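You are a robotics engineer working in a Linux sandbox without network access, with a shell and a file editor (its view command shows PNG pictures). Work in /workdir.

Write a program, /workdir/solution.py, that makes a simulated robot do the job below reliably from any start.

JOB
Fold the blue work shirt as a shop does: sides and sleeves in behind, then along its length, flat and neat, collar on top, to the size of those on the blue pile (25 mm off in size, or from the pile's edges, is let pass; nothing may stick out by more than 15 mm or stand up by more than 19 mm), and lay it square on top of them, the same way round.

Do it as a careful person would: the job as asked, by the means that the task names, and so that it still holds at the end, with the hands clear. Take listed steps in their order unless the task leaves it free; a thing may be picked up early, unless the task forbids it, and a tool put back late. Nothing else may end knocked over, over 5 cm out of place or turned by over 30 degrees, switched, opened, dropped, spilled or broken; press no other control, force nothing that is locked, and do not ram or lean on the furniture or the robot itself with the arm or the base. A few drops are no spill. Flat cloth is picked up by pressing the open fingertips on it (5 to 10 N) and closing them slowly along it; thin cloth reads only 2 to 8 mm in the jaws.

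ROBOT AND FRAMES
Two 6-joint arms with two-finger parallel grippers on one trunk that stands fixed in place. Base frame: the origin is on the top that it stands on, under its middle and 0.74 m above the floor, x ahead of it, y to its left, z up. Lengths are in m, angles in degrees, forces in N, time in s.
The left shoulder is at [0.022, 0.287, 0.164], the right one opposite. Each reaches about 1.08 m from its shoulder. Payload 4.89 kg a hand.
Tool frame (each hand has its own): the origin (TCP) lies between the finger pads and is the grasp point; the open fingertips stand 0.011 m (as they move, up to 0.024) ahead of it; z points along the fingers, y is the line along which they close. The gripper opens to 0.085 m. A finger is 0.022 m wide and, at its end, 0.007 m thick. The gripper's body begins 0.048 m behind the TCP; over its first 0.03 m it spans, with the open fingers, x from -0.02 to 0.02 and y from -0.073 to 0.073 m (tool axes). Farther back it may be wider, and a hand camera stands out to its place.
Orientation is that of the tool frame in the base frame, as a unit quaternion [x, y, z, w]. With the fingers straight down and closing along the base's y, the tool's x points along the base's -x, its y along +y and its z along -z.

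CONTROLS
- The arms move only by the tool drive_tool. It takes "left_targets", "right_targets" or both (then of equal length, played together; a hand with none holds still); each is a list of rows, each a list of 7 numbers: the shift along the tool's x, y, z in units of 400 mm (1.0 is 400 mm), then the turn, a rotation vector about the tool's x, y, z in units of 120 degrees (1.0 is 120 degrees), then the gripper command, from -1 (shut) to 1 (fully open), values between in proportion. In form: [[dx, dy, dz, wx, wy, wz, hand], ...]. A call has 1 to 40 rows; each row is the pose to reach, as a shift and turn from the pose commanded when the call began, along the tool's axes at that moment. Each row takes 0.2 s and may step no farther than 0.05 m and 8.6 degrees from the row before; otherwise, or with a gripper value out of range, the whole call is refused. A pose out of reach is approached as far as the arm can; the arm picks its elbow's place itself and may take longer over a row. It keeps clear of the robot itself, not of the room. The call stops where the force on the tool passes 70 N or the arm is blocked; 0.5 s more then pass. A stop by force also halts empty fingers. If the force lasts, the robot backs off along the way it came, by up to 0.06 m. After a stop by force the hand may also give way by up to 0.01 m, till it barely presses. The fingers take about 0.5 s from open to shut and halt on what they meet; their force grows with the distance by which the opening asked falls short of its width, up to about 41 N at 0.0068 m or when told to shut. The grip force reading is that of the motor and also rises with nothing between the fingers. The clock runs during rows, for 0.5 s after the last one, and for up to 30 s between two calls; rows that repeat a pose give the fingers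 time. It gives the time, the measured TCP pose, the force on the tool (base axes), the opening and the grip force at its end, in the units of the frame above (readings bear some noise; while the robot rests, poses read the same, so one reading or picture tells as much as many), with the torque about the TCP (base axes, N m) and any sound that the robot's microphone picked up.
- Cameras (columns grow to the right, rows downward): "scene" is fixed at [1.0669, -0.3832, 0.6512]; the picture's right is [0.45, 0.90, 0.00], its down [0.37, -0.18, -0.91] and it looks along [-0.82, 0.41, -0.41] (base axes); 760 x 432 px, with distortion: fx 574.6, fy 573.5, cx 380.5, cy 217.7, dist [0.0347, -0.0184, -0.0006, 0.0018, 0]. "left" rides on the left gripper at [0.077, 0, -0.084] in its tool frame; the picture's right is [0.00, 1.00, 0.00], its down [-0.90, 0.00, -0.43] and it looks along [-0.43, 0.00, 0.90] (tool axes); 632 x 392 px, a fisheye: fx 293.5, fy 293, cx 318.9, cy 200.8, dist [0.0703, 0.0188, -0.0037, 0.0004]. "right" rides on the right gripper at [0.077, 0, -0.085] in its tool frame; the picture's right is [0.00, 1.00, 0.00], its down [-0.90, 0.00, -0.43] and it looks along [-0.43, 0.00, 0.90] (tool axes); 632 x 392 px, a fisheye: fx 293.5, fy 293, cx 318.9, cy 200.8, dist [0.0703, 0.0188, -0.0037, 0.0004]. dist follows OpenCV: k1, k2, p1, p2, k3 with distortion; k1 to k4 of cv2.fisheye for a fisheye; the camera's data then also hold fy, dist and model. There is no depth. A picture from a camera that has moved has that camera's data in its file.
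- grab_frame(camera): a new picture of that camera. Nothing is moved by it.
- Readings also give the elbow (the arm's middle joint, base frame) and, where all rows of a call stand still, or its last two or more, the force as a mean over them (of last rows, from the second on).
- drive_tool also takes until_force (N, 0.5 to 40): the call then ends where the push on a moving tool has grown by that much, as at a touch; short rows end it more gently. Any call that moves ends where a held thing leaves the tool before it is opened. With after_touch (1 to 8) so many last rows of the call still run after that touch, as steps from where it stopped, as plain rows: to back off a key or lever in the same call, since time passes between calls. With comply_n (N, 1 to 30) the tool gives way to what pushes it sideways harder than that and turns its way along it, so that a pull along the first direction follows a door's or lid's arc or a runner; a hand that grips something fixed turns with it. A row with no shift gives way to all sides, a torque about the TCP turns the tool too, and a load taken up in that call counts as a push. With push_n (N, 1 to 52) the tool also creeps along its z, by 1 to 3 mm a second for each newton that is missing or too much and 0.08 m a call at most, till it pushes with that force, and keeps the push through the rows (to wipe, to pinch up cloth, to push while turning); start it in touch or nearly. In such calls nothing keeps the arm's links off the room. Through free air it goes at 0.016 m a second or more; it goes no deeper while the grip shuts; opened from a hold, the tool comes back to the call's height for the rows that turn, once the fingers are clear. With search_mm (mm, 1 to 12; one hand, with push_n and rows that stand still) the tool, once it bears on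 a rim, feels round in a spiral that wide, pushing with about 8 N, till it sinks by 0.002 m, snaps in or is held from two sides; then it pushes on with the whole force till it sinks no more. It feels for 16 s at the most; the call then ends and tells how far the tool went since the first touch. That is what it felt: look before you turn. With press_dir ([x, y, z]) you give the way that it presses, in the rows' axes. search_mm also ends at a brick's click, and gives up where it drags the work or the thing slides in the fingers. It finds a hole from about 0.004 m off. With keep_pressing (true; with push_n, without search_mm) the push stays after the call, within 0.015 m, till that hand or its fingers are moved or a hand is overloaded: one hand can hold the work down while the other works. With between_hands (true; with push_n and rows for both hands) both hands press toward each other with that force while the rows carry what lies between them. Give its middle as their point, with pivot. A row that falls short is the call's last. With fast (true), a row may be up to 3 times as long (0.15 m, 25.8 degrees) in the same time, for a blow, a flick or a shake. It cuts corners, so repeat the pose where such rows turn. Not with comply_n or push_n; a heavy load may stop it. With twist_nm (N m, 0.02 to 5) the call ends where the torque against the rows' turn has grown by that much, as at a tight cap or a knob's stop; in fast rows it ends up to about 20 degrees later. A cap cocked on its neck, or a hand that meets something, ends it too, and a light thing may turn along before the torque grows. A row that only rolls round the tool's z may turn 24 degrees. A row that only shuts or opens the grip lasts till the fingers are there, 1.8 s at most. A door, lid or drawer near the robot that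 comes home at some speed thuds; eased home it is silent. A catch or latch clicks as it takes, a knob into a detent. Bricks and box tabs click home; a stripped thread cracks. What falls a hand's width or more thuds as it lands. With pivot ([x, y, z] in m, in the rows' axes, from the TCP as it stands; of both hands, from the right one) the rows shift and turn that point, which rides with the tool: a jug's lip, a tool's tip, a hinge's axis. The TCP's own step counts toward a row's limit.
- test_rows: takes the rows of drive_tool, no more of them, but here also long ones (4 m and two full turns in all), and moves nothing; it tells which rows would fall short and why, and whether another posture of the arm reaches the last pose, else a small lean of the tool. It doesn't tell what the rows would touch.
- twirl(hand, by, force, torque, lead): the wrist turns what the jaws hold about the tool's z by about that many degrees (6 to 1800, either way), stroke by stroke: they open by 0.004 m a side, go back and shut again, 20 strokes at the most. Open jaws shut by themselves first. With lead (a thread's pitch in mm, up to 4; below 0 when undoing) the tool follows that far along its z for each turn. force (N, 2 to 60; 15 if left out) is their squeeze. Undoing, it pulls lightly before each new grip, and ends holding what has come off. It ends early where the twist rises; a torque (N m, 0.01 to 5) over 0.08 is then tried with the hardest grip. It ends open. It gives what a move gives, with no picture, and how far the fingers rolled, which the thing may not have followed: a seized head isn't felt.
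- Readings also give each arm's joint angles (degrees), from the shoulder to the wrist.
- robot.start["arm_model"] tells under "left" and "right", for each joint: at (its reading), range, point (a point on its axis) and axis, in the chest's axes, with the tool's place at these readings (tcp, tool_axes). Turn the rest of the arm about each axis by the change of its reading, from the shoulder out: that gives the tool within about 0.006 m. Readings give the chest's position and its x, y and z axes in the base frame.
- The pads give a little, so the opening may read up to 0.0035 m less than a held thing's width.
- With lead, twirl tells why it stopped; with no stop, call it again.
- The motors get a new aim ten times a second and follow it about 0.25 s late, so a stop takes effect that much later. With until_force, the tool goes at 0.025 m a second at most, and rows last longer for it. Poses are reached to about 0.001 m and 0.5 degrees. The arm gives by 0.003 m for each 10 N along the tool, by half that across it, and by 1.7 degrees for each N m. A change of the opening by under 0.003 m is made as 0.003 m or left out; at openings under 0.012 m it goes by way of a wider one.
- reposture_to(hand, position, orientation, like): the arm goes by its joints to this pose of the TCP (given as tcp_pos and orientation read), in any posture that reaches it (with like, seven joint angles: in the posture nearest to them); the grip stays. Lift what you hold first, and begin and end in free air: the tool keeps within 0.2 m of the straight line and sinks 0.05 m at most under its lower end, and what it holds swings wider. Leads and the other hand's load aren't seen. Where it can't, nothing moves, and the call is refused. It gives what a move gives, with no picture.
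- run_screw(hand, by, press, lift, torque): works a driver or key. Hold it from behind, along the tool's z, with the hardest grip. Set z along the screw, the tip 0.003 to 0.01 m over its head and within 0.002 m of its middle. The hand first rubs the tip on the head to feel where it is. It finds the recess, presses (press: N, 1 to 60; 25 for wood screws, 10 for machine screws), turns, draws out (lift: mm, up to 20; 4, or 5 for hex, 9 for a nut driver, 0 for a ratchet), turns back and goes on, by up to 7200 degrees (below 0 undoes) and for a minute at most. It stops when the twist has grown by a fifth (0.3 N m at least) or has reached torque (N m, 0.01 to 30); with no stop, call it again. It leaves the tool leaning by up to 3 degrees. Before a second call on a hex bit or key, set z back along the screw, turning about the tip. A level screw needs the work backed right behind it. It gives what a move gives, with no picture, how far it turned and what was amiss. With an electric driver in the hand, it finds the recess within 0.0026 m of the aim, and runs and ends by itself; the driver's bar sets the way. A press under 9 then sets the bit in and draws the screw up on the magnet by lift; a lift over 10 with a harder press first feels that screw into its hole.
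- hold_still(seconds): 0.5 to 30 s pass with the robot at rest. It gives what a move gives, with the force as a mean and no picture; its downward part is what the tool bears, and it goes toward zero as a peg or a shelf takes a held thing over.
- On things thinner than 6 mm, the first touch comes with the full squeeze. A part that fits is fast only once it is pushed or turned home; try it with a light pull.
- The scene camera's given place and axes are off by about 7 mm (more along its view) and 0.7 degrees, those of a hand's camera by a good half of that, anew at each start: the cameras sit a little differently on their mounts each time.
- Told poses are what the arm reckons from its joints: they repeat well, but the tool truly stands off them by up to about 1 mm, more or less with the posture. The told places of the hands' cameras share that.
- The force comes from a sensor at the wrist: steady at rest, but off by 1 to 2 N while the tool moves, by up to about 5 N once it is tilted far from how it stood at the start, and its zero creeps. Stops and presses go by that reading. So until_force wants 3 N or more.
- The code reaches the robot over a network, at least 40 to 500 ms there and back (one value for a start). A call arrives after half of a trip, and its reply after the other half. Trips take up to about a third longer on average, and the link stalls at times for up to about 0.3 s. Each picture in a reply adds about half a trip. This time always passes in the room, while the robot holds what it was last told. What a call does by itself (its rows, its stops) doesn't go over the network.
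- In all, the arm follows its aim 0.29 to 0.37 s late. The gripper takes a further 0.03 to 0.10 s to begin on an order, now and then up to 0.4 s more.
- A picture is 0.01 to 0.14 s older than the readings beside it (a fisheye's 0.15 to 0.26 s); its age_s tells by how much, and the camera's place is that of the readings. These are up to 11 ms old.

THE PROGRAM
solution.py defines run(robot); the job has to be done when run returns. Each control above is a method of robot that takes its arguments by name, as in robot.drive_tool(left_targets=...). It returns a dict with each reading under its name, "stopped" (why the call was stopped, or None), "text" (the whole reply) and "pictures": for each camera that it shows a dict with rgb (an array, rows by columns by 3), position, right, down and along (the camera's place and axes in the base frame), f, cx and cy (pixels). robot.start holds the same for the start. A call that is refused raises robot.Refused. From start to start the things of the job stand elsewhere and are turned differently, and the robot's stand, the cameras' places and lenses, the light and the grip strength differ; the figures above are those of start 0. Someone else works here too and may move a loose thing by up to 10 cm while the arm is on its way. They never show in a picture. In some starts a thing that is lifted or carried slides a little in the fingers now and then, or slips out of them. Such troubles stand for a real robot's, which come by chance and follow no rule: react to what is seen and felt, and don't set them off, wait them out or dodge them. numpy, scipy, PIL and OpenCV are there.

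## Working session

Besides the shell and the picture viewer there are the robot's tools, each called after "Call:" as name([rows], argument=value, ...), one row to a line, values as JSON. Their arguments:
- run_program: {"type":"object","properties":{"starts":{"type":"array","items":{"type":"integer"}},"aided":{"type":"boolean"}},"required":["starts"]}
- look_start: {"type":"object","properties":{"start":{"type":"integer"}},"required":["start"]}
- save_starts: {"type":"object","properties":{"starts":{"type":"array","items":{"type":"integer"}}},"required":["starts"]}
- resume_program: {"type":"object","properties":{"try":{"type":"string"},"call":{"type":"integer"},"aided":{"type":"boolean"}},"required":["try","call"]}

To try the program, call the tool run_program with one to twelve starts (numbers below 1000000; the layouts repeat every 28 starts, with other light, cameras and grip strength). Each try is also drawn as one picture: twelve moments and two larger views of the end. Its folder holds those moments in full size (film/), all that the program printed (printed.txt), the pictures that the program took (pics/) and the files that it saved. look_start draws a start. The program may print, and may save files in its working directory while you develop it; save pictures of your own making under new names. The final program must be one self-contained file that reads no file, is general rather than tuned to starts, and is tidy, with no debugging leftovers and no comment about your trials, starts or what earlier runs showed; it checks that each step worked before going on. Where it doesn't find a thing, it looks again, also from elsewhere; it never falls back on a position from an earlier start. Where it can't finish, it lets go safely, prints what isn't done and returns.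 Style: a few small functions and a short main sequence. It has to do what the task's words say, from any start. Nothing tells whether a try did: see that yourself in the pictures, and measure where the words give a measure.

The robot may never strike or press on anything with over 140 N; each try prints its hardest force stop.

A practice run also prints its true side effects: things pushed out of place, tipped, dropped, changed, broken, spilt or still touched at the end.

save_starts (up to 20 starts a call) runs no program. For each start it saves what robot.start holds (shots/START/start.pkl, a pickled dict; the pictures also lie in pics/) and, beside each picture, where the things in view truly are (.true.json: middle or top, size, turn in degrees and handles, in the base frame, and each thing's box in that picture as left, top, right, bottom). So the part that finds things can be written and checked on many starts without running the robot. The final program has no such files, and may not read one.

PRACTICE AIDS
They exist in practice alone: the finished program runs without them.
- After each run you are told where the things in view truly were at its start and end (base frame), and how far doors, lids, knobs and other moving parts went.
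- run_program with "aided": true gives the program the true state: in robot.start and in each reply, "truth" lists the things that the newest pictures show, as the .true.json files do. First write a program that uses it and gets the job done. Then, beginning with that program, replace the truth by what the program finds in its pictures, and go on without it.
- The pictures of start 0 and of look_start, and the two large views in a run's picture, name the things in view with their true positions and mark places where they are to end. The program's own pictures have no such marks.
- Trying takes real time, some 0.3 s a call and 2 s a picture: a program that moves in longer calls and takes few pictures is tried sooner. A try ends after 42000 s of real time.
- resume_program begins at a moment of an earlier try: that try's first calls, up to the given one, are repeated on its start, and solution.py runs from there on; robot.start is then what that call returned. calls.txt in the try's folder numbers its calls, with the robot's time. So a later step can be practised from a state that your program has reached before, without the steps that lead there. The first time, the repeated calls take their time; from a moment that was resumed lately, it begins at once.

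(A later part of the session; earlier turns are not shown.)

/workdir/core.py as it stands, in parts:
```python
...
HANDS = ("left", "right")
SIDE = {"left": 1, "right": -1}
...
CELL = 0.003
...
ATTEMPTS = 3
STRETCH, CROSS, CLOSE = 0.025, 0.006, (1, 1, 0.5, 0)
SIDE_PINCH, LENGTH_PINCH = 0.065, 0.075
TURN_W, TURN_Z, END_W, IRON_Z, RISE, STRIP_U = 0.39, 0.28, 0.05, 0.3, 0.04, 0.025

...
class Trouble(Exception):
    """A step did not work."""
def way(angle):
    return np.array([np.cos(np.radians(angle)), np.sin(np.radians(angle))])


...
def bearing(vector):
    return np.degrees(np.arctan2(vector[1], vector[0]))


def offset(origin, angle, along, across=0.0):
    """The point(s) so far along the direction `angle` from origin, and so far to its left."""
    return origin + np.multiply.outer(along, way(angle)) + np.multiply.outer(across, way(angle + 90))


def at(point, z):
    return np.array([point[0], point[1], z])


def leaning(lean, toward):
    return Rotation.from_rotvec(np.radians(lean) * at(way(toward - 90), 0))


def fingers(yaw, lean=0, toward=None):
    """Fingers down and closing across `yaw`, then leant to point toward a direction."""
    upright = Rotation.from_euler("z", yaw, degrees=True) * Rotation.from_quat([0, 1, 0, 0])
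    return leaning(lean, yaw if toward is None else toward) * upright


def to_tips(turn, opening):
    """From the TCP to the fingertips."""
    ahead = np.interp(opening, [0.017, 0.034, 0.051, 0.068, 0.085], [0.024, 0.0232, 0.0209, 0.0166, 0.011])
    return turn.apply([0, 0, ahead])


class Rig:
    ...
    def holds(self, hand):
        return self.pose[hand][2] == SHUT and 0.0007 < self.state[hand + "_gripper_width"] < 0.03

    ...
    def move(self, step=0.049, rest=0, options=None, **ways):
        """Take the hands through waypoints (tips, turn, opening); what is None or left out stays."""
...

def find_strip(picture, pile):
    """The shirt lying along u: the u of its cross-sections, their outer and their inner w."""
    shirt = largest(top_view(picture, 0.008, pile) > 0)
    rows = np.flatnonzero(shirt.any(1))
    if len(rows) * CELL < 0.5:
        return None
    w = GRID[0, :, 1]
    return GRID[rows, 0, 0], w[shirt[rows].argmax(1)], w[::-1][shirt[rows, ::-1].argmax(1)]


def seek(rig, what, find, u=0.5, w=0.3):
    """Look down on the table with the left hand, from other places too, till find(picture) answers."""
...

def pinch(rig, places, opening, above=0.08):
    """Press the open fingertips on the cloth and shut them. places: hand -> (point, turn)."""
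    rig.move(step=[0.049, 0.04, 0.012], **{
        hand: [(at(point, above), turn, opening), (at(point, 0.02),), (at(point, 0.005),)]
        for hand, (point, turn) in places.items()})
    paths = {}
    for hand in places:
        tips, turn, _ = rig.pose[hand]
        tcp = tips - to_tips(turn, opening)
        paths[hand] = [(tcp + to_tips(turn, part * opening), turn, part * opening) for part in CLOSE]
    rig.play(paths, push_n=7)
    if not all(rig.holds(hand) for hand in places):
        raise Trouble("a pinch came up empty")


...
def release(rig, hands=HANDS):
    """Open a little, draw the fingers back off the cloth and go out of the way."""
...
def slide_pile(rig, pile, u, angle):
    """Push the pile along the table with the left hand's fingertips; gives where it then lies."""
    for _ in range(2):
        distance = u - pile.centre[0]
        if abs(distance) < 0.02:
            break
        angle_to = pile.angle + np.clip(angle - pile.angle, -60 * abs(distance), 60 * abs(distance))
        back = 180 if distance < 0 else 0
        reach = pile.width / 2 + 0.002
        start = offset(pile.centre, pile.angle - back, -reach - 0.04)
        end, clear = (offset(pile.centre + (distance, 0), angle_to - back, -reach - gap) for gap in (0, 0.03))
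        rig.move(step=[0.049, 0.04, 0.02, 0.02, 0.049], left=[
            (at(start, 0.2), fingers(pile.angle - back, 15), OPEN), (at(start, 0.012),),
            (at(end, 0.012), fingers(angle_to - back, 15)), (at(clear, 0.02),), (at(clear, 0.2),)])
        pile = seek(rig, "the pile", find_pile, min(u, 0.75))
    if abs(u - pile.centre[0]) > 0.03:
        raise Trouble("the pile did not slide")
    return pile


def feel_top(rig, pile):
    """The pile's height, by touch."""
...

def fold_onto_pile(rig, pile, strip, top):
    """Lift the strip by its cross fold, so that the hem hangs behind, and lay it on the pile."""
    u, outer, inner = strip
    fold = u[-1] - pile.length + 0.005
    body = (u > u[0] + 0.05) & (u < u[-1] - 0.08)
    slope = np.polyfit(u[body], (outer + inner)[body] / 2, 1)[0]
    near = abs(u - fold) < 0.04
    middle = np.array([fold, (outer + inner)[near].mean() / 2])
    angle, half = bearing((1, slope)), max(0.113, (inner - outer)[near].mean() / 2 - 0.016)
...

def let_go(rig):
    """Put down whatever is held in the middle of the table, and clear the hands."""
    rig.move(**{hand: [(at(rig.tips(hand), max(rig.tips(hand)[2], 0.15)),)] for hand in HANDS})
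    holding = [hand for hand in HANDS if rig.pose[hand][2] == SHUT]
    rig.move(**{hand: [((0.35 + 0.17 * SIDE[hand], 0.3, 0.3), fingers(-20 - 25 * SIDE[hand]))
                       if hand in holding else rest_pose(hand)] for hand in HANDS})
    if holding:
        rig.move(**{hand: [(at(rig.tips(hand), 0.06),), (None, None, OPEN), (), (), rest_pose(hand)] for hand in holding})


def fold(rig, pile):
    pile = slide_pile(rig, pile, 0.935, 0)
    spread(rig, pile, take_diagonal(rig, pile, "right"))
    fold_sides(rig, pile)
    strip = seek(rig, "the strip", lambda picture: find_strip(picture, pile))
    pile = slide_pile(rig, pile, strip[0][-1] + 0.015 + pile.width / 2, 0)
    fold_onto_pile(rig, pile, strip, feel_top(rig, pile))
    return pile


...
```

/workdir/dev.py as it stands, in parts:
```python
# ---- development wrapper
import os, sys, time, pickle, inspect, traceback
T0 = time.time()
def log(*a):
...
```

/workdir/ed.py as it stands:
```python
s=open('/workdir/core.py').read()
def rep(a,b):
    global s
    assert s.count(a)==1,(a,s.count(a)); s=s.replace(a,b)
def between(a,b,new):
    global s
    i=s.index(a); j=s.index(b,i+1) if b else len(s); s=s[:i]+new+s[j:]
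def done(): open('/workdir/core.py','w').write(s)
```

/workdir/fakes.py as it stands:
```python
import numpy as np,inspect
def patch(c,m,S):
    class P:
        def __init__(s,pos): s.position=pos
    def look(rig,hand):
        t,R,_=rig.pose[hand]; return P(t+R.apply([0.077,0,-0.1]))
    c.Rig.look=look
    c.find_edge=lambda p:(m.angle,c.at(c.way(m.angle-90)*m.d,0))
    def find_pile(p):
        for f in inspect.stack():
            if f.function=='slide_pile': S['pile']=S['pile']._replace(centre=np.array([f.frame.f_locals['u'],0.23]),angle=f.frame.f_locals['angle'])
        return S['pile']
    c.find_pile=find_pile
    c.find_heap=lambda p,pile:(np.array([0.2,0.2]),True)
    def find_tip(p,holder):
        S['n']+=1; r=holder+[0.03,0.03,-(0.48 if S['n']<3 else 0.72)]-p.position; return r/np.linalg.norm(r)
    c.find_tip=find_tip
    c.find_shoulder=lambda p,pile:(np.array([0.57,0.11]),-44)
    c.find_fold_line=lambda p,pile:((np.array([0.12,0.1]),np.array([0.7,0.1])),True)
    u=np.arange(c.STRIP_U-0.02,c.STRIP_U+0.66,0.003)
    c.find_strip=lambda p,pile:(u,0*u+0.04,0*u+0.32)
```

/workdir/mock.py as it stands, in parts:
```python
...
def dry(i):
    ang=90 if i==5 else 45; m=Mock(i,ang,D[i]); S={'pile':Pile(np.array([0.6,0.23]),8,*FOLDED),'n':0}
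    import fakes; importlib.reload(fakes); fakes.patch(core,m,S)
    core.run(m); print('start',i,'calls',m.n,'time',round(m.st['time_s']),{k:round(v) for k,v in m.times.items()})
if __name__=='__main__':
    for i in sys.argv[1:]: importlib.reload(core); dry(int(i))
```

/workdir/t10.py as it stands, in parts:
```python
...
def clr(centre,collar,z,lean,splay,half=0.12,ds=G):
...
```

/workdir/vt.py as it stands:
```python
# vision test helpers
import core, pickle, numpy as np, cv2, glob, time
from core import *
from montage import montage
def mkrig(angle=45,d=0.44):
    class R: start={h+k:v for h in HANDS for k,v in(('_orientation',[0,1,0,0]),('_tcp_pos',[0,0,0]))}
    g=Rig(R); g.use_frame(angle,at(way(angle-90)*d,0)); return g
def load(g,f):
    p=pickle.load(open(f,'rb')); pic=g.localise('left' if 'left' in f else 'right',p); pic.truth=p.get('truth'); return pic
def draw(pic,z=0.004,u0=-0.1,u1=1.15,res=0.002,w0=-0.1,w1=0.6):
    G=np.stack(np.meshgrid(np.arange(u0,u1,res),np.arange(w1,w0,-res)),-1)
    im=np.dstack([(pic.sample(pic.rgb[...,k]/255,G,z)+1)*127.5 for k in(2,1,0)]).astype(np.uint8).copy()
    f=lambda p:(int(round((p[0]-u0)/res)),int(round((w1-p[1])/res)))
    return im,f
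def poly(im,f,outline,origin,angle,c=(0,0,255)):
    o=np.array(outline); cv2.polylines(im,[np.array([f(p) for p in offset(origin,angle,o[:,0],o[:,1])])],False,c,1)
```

View /workdir/v/b.png

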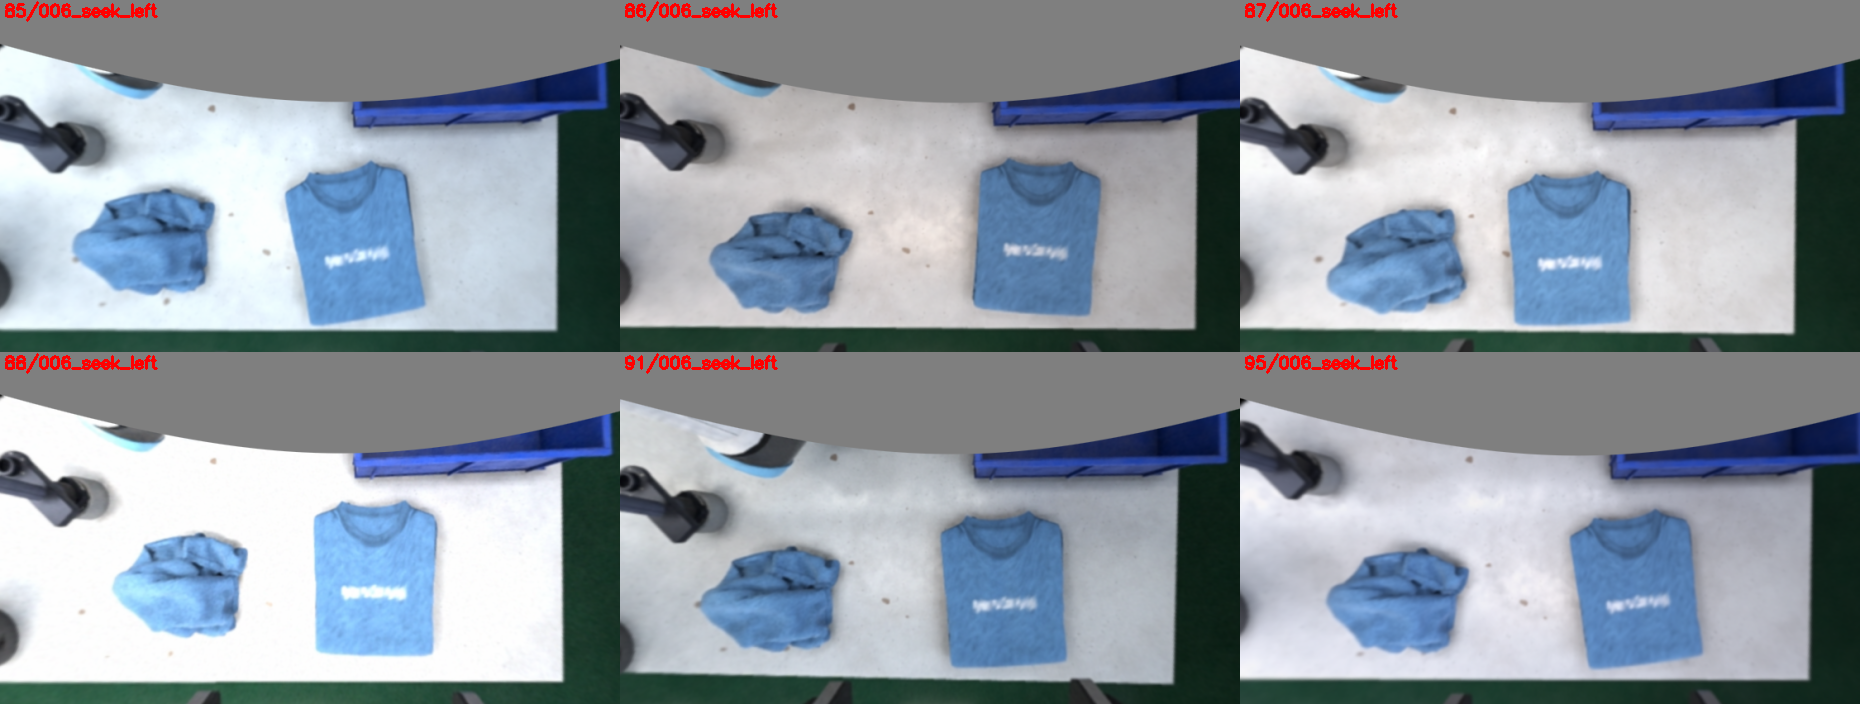

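View /workdir/v/a.png

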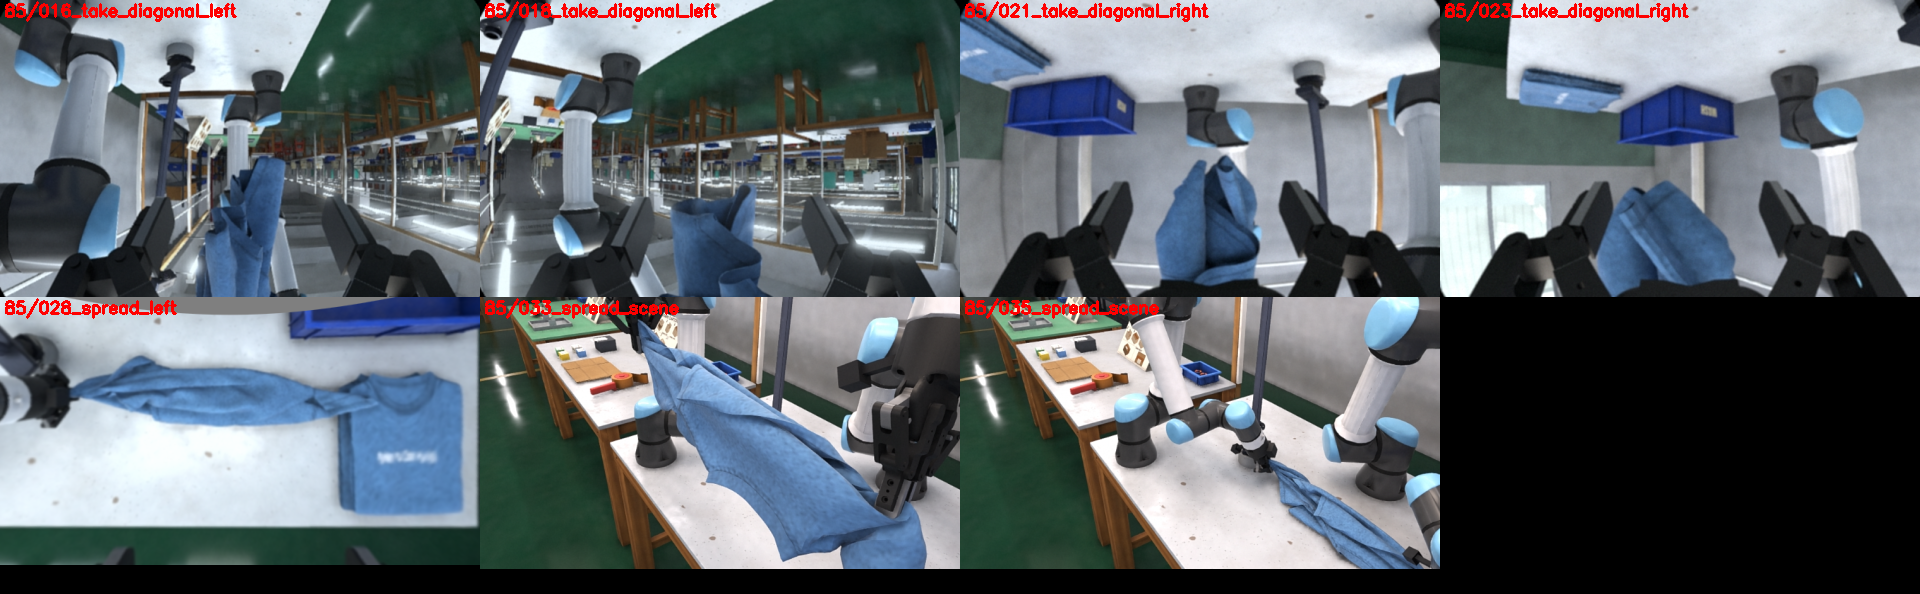

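```bash
cd /workdir && cat > t11.py <<'E'
from t10 import *
import t10
print('crossed clamp')
for c in((0.12,0.21),(0.2,0.21),(0.2,0.15),(0.3,0.18),(0.45,0.2),(0.62,0.22)):
    print(c,[(col,s,clr(c,col,0.012,0,(s,s),0.155)[:2]) for col in(0,15) for s in(15,25)])
print('natural hold for the drag (collar=180 in this helper)')
for c in((0.6,0.21),(0.3,0.21),(0.0,0.21),(-0.05,0.21),(-0.1,0.21)):
    for z in(0.0,0.06,0.2):
        print(c,z,[(l,s,clr(c,180,z,l,(s,s),0.12)) for l in(0,20) for s in(0,10)])
E
python t11.py | sed 's/np.float64//g'
```

```text
crossed clamp
(0.12, 0.21) [(0, 15, (-0.006, ('upper', 'w3', 0.39))), (0, 25, (-0.045, ('upper', 'w3', 0.495))), (15, 15, (0.046, ('upper', 'w2', 0.39))), (15, 25, (0.031, ('upper', 'w2', 0.39)))]
(0.2, 0.21) [(0, 15, (-0.029, ('upper', 'w3', 0.39))), (0, 25, (-0.076, ('upper', 'w3', 0.39))), (15, 15, (-0.004, ('upper', 'w3', 0.39))), (15, 25, (-0.028, ('upper', 'w3', 0.39)))]
(0.2, 0.15) [(0, 15, (-0.023, ('upper', 'w3', 0.495))), (0, 25, (-0.095, ('upper', 'w3', 0.495))), (15, 15, (0.016, ('upper', 'w3', 0.495))), (15, 25, (-0.017, ('upper', 'w3', 0.495)))]
(0.3, 0.18) [(0, 15, (-0.0, ('upper', 'w3', 0.39))), (0, 25, (-0.046, ('upper', 'w2', 0.495))), (15, 15, (-0.024, ('upper', 'w3', 0.39))), (15, 25, (-0.071, ('upper', 'w3', 0.39)))]
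(0.45, 0.2) [(0, 15, (0.014, ('upper', 'w2', 0.39))), (0, 25, (-0.028, ('upper', 'w2', 0.495))), (15, 15, (-0.014, ('upper', 'w2', 0.39))), (15, 25, (-0.055, ('upper', 'w2', 0.39)))]
(0.62, 0.22) [(0, 15, (-0.005, ('fore', 'w1', 0.495))), (0, 25, (-0.004, ('fore', 'w1', 0.495))), (15, 15, (-0.004, ('fore', 'w3', 0.495))), (15, 25, (-0.037, ('upper', 'w2', 0.495)))]
natural hold for the drag (collar=180 in this helper)
(0.6, 0.21) 0.0 [(0, 0, (0.058, ('cam', 'grip', 0.445), 0)), (0, 10, (0.097, ('cam', 'grip', 0.39), 0)), (20, 0, (0.058, ('cam', 'grip', 0.495), 12)), (20, 10, (0.097, ('cam', 'grip', 0.495), 12))]
(0.6, 0.21) 0.06 [(0, 0, (0.058, ('cam', 'grip', 0.445), 0)), (0, 10, (0.097, ('cam', 'grip', 0.39), 0)), (20, 0, (0.058, ('cam', 'grip', 0.495), 14)), (20, 10, (0.097, ('cam', 'grip', 0.495), 14))]
(0.6, 0.21) 0.2 [(0, 0, (0.058, ('cam', 'grip', 0.495), 2)), (0, 10, (0.097, ('cam', 'grip', 0.495), 4)), (20, 0, (0.06, ('cam', 'grip', 0.495), 22)), (20, 10, (0.098, ('cam', 'grip', 0.495), 22))]
(0.3, 0.21) 0.0 [(0, 0, (0.058, ('cam', 'grip', 0.39), 0)), (0, 10, (0.097, ('cam', 'grip', 0.39), 0)), (20, 0, (0.058, ('cam', 'grip', 0.445), 0)), (20, 10, (0.097, ('cam', 'grip', 0.445), 0))]
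(0.3, 0.21) 0.06 [(0, 0, (0.058, ('cam', 'grip', 0.39), 0)), (0, 10, (0.097, ('cam', 'grip', 0.39), 0)), (20, 0, (0.058, ('cam', 'grip', 0.445), 0)), (20, 10, (0.097, ('cam', 'grip', 0.445), 0))]
(0.3, 0.21) 0.2 [(0, 0, (0.058, ('cam', 'grip', 0.39), 0)), (0, 10, (0.097, ('cam', 'grip', 0.39), 0)), (20, 0, (0.058, ('cam', 'grip', 0.445), 0)), (20, 10, (0.097, ('cam', 'grip', 0.445), 0))]
(0.0, 0.21) 0.0 [(0, 0, (0.016, ('eef', 'ujoint', 0.495), 0)), (0, 10, (0.013, ('cam', 'ujoint', 0.495), 0)), (20, 0, (0.058, ('cam', 'grip', 0.495), 0)), (20, 10, (0.056, ('fingers', 'ujoint', 0.495), 0))]
(0.0, 0.21) 0.06 [(0, 0, (0.004, ('fingers', 'ujoint', 0.495), 0)), (0, 10, (0.007, ('cam', 'ujoint', 0.495), 0)), (20, 0, (0.043, ('fingers', 'ujoint', 0.495), 0)), (20, 10, (0.037, ('fingers', 'ujoint', 0.495), 0))]
(0.0, 0.21) 0.2 [(0, 0, (0.043, ('fingers', 'ujoint', 0.495), 0)), (0, 10, (0.044, ('fingers', 'upper', 0.495), 0)), (20, 0, (0.058, ('cam', 'grip', 0.495), 0)), (20, 10, (0.075, ('fingers', 'ujoint', 0.495), 0))]
(-0.05, 0.21) 0.0 [(0, 0, (-1, ('ik', 'right', 0.39), 0)), (0, 10, (-1, ('ik', 'right', 0.39), 0)), (20, 0, (0.014, ('fingers', 'ujoint', 0.495), 0)), (20, 10, (0.017, ('cam', 'ujoint', 0.495), 0))]
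(-0.05, 0.21) 0.06 [(0, 0, (-0.051, ('cam', 'ujoint', 0.495), 0)), (0, 10, (-0.045, ('cam', 'ujoint', 0.495), 0)), (20, 0, (-0.012, ('fingers', 'ujoint', 0.495), 0)), (20, 10, (-0.008, ('fingers', 'ujoint', 0.495), 0))]
(-0.05, 0.21) 0.2 [(0, 0, (-0.002, ('fingers', 'upper', 0.495), 0)), (0, 10, (-0.017, ('fingers', 'upper', 0.495), 0)), (20, 0, (0.04, ('fingers', 'ujoint', 0.495), 0)), (20, 10, (0.031, ('fingers', 'upper', 0.495), 0))]
(-0.1, 0.21) 0.0 [(0, 0, (-1, ('ik', 'right', 0.39), 0)), (0, 10, (-1, ('ik', 'right', 0.39), 0)), (20, 0, (-0.026, ('cam', 'ujoint', 0.495), 0)), (20, 10, (-0.037, ('cam', 'ujoint', 0.495), 0))]
(-0.1, 0.21) 0.06 [(0, 0, (-0.075, ('eef', 'upper', 0.495), 0)), (0, 10, (-0.079, ('w2', 'upper', 0.495), 0)), (20, 0, (-0.048, ('cam', 'ujoint', 0.495), 0)), (20, 10, (-0.053, ('cam', 'ujoint', 0.495), 0))]
(-0.1, 0.21) 0.2 [(0, 0, (-0.074, ('fingers', 'upper', 0.495), 0)), (0, 10, (-0.094, ('fingers', 'upper', 0.495), 0)), (20, 0, (-0.009, ('fingers', 'upper', 0.495), 0)), (20, 10, (-0.022, ('fingers', 'upper', 0.495), 0))]
```

```bash
cd /workdir && cp core.py core_v1.py && python - <<'E'
from ed import *
rep('''def pinch(rig, places, opening, above=0.08):
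    """Press the open fingertips on the cloth and shut them. places: hand -> (point, turn)."""''','''def pinch(rig, places, opening, above=0.08, drift=(0, 0)):
    """Press the open fingertips on the cloth and shut them. places: hand -> (point, turn)."""''')
rep('''        paths[hand] = [(tcp + to_tips(turn, part * opening), turn, part * opening) for part in CLOSE]''',
'''        paths[hand] = [(tcp + to_tips(turn, part * opening) + (1 - part) * at(drift, 0), turn, part * opening)
                       for part in CLOSE]''')
rep('''def find_strip(picture, pile):''','''def find_strip(picture, pile, length=0.5):''')
rep("len(rows) * CELL < 0.5","len(rows) * CELL < length")
between("def fold_onto_pile","def let_go",'''def middle_line(strip):
    """A strip's first and last point on its middle line, its direction and its half width."""
    u, outer, inner = strip
    body = (u > u[0] + 0.04) & (u < u[-1] - 0.08)
    line = np.polyfit(u[body], (outer + inner)[body] / 2, 1)
    first = u[np.argmax(inner - outer > 0.15)]
    return *(np.array([end, np.polyval(line, end)]) for end in (first, u[-1])), bearing((1, line[0])), \\
        np.median((inner - outer)[body]) / 2


def follow(rig, holds, **how):
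    rig.move(**how, **{hand: [poses[hand] for poses in holds] for hand in HANDS})
    if not all(rig.holds(hand) for hand in HANDS):
        raise Trouble("the shirt slipped out")


def roll_hem(rig, pile, strip):
    """Tuck the hem under, then draw the cross fold on over it."""
    hem, collar, angle, half = middle_line(strip)
    half -= 0.02
    under = np.linalg.norm(collar - hem) - pile.length - 0.005
    end = 0.0 - hem[0]

    def hold(along, z, lean=0, wide=0.0):
        return {hand: (at(offset(hem, angle, along, SIDE[hand] * (half + wide)), z),
                       leaning(lean, angle) * fingers(angle + 90, -5 * SIDE[hand])) for hand in HANDS}

    def grasp(along, opening, drift=0.0):
        rig.move(**{hand: [(*pose, opening)] for hand, pose in hold(along, 0.12).items()})
        pinch(rig, hold(along, 0), opening, drift=drift * way(angle))

    tip = end + under + 0.03
    if TUCK:
        grasp(TUCK, 0.06)
        follow(rig, [hold(TUCK + 0.01, 0.04), hold(tip + 0.02, TUCK - 0.01, 10, CROSS), hold(tip - 0.04, TUCK - 0.03, 30, CROSS),
                     hold(tip - TUCK + 0.03, 0.035, 35, CROSS), hold(tip - TUCK + 0.015, 0.014, 35, CROSS)], step=0.025, rest=1)
        rig.move(step=[0.049, 0.008, 0.025], **{hand: [(), (rig.tips(hand) + (0, 0, 0.004), None, 0.03),
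                 (rig.tips(hand) - 0.07 * rig.pose[hand][1].apply([0, 0, 1]),)] for hand in HANDS})
        place = tip - 2 * TUCK + under - 0.005
        grasp(place, LENGTH_PINCH, -LENGTH_PINCH / 2)
        path = [hold(place - 0.05, 0.04), hold(place - 0.15, ROLL_Z, 0, CROSS)]
    else:
        grasp(under, LENGTH_PINCH)
        path = [hold(under + 0.02, 0.04), hold(tip + np.sqrt(0.28 ** 2 - ROLL_Z ** 2) - 0.04, ROLL_Z, 0, CROSS)]
    follow(rig, path + [hold(end + 0.13, min(ROLL_Z, 0.18), 0, CROSS), hold(end + 0.05, 0.06, 0, CROSS), hold(end + 0.025, 0.018, 0, CROSS)],
           step=0.03, rest=1)
    release(rig)
    return under


def fold_onto_pile(rig, pile, packet, under, top):
    """Lift the folded shirt by its shoulders and lay it on the pile."""
    fold, tips, angle, half = middle_line(packet)
    reach = under - 0.045
    middle = offset(fold, angle, reach)
    half = max(0.113, half - 0.022)

    def hold(centre, collar, z, lean=0, splay=(16, 17)):
        """Both hands across the shirt, their middle at centre, the collar toward the direction given."""
        return {hand: (at(offset(centre, collar, 0, -SIDE[hand] * half), z),
                       leaning(lean, collar) * fingers(collar - 90, -SIDE[hand] * apart) * Rotation.from_euler("z", ROLL, degrees=True))
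                for hand, apart in zip(HANDS, splay)}

    above = hold(middle, angle, 0.06)
    rig.move(left=[((0.45, 0.05, 0.2), fingers(-90)), (above["left"][0] + (0.06, 0, 0.03), above["left"][1]),
                   (*above["left"], TOP_PINCH)],
             right=[((0.1, 0.28, 0.15), fingers(-45)), (above["right"][0] + (-0.06, -0.02, 0.02), above["right"][1]),
                    (*above["right"], TOP_PINCH)])
    pinch(rig, hold(middle, angle, 0), TOP_PINCH, 0.06)
    half += CROSS
    collar = pile.angle + 90
    hanging = reach - (0 if ROLL else TOP_PINCH / 2)
    start, end = (offset(pile.centre, collar, along - pile.length / 2) for along in (-0.03, hanging))
    follow(rig, [hold(middle, angle, 0.04), hold(middle, angle + 12, 0.12, 0, (12, 12)),
                 hold(middle, angle + 25, 0.25, 0, (5, 5)), hold(middle + (0.05, -0.05), angle + 45, 0.33, 0, (0, 0)),
                 hold(start, collar, top + hanging + 0.03, 0, (0, 0)),
                 hold(start, collar, top + hanging - 0.01, 0, (0, 0))], step=0.035, rest=1)
    follow(rig, [hold(offset(start, collar, 0.08), collar, top + hanging - 0.03, 0, (0, 0)),
                 hold(offset(end, collar, -0.02), collar, top + 0.11, TOP_LEAN, (0, 0)),
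                 hold(offset(end, collar, 0.012), collar, top + 0.06, TOP_LEAN, (0, 0)),
                 hold(end, collar, top + 0.012, TOP_LEAN, (0, 0))], step=0.025, rest=1)
    release(rig)


''')
between("    pile = slide_pile(rig, pile, strip[0][-1]","    return pile\n\n\ndef run",'''    under = roll_hem(rig, pile, strip)
    packet = seek(rig, "the folded shirt", lambda picture: find_strip(picture, pile, 0.3), 0.3)
    pile = slide_pile(rig, pile, 0.6, 0)
    fold_onto_pile(rig, pile, packet, under, feel_top(rig, pile))
''')
rep("0.39, 0.28, 0.05, 0.3, 0.04, 0.025","0.39, 0.26, 0.05, 0.3, 0.035, 0.11\nTUCK, ROLL_Z, ROLL, TOP_PINCH, TOP_LEAN = 0.12, 0.12, 0, 0.07, 40")
rep("STRETCH, CROSS, CLOSE = 0.025, 0.006","STRETCH, CROSS, CLOSE = 0.035, 0.008")
rep("SIDE_PINCH, LENGTH_PINCH = 0.065, 0.075","SIDE_PINCH, LENGTH_PINCH = 0.065, 0.065")
rep("slide_pile(rig, pile, 0.935, 0)","slide_pile(rig, pile, 0.95, 0)")
done()
s=open('fakes.py').read()
s=s.replace("c.find_strip=lambda p,pile:(u,0*u+0.04,0*u+0.32)","v=np.arange(0,0.375,0.003)\n    c.find_strip=lambda p,pile,l=0.5:(u,0*u+0.03,0*u+0.31) if l==0.5 else (v,0*v+0.03,0*v+0.31)")
open('fakes.py','w').write(s)
s=open('mock.py').read()
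s=s.replace("for i in sys.argv[1:]: importlib.reload(core); dry(int(i))","import os\n    for i in sys.argv[1:]: importlib.reload(core); vars(core).update(eval('dict(%s)'%os.environ.get('K',''))); dry(int(i))")
open('mock.py','w').write(s)
E
python mock.py 6 11 | cut -c1-250; K="TUCK=0,ROLL_Z=0.2,ROLL=-90,TOP_LEAN=0" python mock.py 6 11 | cut -c1-250;  K="TUCK=0,ROLL_Z=0.2,ROLL=90,TOP_LEAN=0" python mock.py 6 11 | cut -c1-250
```

```text
NEAR fold:656>spread:535>lay_out:541>carry:384 {'pole right': (0.015, 21)} of 22
NEAR fold:656>spread:535>lay_out:542>release:379 {'pole right': (0.018, 3)} of 21
BAD fold:659>roll_hem:593>grasp:588 left [(2, 'limit', array([ 44., -14., 136., 127.,  90., 179.]))] 1 of 2
BAD fold:659>roll_hem:593>grasp:589>pinch:353 left [(0, 'limit', array([ 44., -14., 136., 127.,  90., 179.])), (1, 'limit', array([ 44.,  -9., 139., 135.,  90., 179.]))] 6 of 5
BAD fold:659>roll_hem:593>grasp:589>pinch:362 left [(0, 'limit', array([ 44.,   3., 145., 153.,  90., 179.])), (1, 'limit', array([ 44.,   3., 145., 153.,  90., 179.]))] 5 of 4
BAD fold:659>roll_hem:594>follow:571 left [(0, 'limit', array([ 44.,   3., 145., 153.,  90., 179.])), (1, 'limit', array([ 43.,  -1., 144., 148.,  90., 178.]))] 8 of 19
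BAD fold:659>roll_hem:599>grasp:588 left [(2, 'limit', array([  49.,   -9.,  139.,  134.,  111., -178.])), (3, 'jump', array([-13.,  -6.,   2.,  -0.,  -8., 347.]))] 2 of 5
BAD fold:659>roll_hem:604>follow:571 left [(8, 'limit', array([ 41., -17., 137., 125.,  90., 176.])), (9, 'limit', array([  45.,  -16.,  136.,  125.,   90., -180.]))] 4 of 19
BAD fold:659>roll_hem:606>release:379 left [(11, 'limit', array([  66.,  -12.,  115.,  108.,   91., -175.])), (12, 'limit', array([ 63., -15., 114., 105.,  90., 173.]))] 3 of 29
start 6 calls 59 time 189 {'survey': 4, 'seek': 1, 'fold>slide_pile': 28, 'fold>take_diagonal': 31, 'fold>spread': 32, 'fold>fold_sides': 25, 'fold>seek': 3, 'fold>roll_hem': 34, 'fold>feel_top': 8, 'fold>fold_onto_pile': 22}
BAD fold:659>roll_hem:593>grasp:588 left [(2, 'limit', array([ 44.,   1., 122., 129.,  90., 179.]))] 1 of 2
BAD fold:659>roll_hem:593>grasp:589>pinch:353 left [(0, 'limit', array([ 44.,   1., 122., 129.,  90., 179.])), (1, 'limit', array([ 44.,   5., 126., 136.,  90., 179.]))] 6 of 5
BAD fold:659>roll_hem:593>grasp:589>pinch:362 left [(0, 'limit', array([ 44.,  15., 130., 149.,  90., 179.])), (1, 'limit', array([ 44.,  15., 130., 149.,  90., 179.]))] 5 of 4
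BAD fold:659>roll_hem:594>follow:571 left [(0, 'limit', array([ 44.,  15., 130., 149.,  90., 179.])), (1, 'limit', array([ 44.,  12., 129., 146.,  90., 179.]))] 10 of 19
BAD fold:659>roll_hem:599>grasp:588 left [(2, 'limit', array([  48.,    6.,  126.,  135.,  111., -179.])), (3, 'jump', array([-10.,  -4.,   1.,   0.,  -8., 351.]))] 2 of 5
BAD fold:659>roll_hem:604>follow:571 left [(7, 'limit', array([ 39.,  -2., 125., 128.,  89., 174.])), (8, 'limit', array([ 42.,  -1., 124., 128.,  90., 177.]))] 6 of 19
BAD fold:659>roll_hem:606>release:379 left [(11, 'limit', array([  62.,    0.,  104.,  109.,   90., -180.])), (12, 'jump', array([ -3.,  -2.,  -0.,  -2.,  -1., 349.]))] 2 of 29
start 11 calls 59 time 189 {'survey': 4, 'seek': 1, 'fold>slide_pile': 28, 'fold>take_diagonal': 31, 'fold>spread': 33, 'fold>fold_sides': 25, 'fold>seek': 3, 'fold>roll_hem': 34, 'fold>feel_top': 8, 'fold>fold_onto_pile': 22}
NEAR fold:656>spread:535>lay_out:541>carry:384 {'pole right': (0.015, 21)} of 22
NEAR fold:656>spread:535>lay_out:542>release:379 {'pole right': (0.018, 3)} of 21
BAD fold:659>roll_hem:604>follow:571 left [(17, 'limit', array([ 38., -23., 130., 112.,  89., 173.])), (18, 'limit', array([ 43., -21., 129., 113.,  90., 178.]))] 4 of 29
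BAD fold:659>roll_hem:606>release:379 left [(11, 'limit', array([  66.,  -12.,  115.,  108.,   91., -175.])), (12, 'limit', array([ 63., -15., 114., 105.,  90., 173.]))] 3 of 29
start 6 calls 55 time 183 {'survey': 4, 'seek': 1, 'fold>slide_pile': 28, 'fold>take_diagonal': 31, 'fold>spread': 32, 'fold>fold_sides': 25, 'fold>seek': 3, 'fold>roll_hem': 24, 'fold>feel_top': 8, 'fold>fold_onto_pile': 27}
BAD fold:659>roll_hem:604>follow:571 left [(17, 'limit', array([ 40.,  -6., 118., 117.,  90., 175.])), (18, 'limit', array([ 44.,  -5., 117., 117.,  90., 179.]))] 5 of 29
BAD fold:659>roll_hem:606>release:379 left [(11, 'limit', array([  62.,    0.,  104.,  109.,   90., -180.])), (12, 'jump', array([ -3.,  -2.,  -0.,  -2.,  -1., 349.]))] 2 of 29
start 11 calls 55 time 184 {'survey': 4, 'seek': 1, 'fold>slide_pile': 28, 'fold>take_diagonal': 31, 'fold>spread': 33, 'fold>fold_sides': 25, 'fold>seek': 3, 'fold>roll_hem': 24, 'fold>feel_top': 8, 'fold>fold_onto_pile': 27}
NEAR fold:656>spread:535>lay_out:541>carry:384 {'pole right': (0.015, 21)} of 22
NEAR fold:656>spread:535>lay_out:542>release:379 {'pole right': (0.018, 3)} of 21
BAD fold:659>roll_hem:604>follow:571 left [(17, 'limit', array([ 38., -23., 130., 112.,  89., 173.])), (18, 'limit', array([ 43., -21., 129., 113.,  90., 178.]))] 4 of 29
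BAD fold:659>roll_hem:606>release:379 left [(11, 'limit', array([  66.,  -12.,  115.,  108.,   91., -175.])), (12, 'limit', array([ 63., -15., 114., 105.,  90., 173.]))] 3 of 29
BAD fold:662>fold_onto_pile:624 right [(21, 'limit', array([ 64.,  11., 116., 126., 105., 175.])), (22, 'limit', array([  64.,   13.,  115.,  125.,  106., -177.]))] 3 of 22
BAD fold:662>fold_onto_pile:624 right [(0, 'limit', array([  64.,   13.,  115.,  125.,  106., -177.]))] 1 of 4
BAD fold:662>fold_onto_pile:633>follow:571 right [(5, 'limit', array([  63.,   15.,  105.,  118.,  102., -174.])), (6, 'limit', array([  62.,   11.,  104.,  115.,  100., -178.]))] 5 of 26
start 6 calls 55 time 182 {'survey': 4, 'seek': 1, 'fold>slide_pile': 28, 'fold>take_diagonal': 31, 'fold>spread': 32, 'fold>fold_sides': 25, 'fold>seek': 3, 'fold>roll_hem': 24, 'fold>feel_top': 8, 'fold>fold_onto_pile': 26}
BAD fold:659>roll_hem:604>follow:571 left [(17, 'limit', array([ 40.,  -6., 118., 117.,  90., 175.])), (18, 'limit', array([ 44.,  -5., 117., 117.,  90., 179.]))] 5 of 29
BAD fold:659>roll_hem:606>release:379 left [(11, 'limit', array([  62.,    0.,  104.,  109.,   90., -180.])), (12, 'jump', array([ -3.,  -2.,  -0.,  -2.,  -1., 349.]))] 2 of 29
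BAD fold:662>fold_onto_pile:624 right [(1, 'limit', array([ 51.,   9., 122., 130., 106., 178.])), (2, 'limit', array([  51.,   11.,  120.,  129.,  107., -173.]))] 4 of 4
BAD fold:662>fold_onto_pile:633>follow:571 right [(3, 'limit', array([  53.,   17.,  112.,  127.,  105., -175.])), (4, 'limit', array([ 53.,  13., 112., 125., 104., 180.]))] 4 of 26
start 11 calls 55 time 183 {'survey': 4, 'seek': 1, 'fold>slide_pile': 28, 'fold>take_diagonal': 31, 'fold>spread': 33, 'fold>fold_sides': 25, 'fold>seek': 3, 'fold>roll_hem': 24, 'fold>feel_top': 8, 'fold>fold_onto_pile': 26}
```

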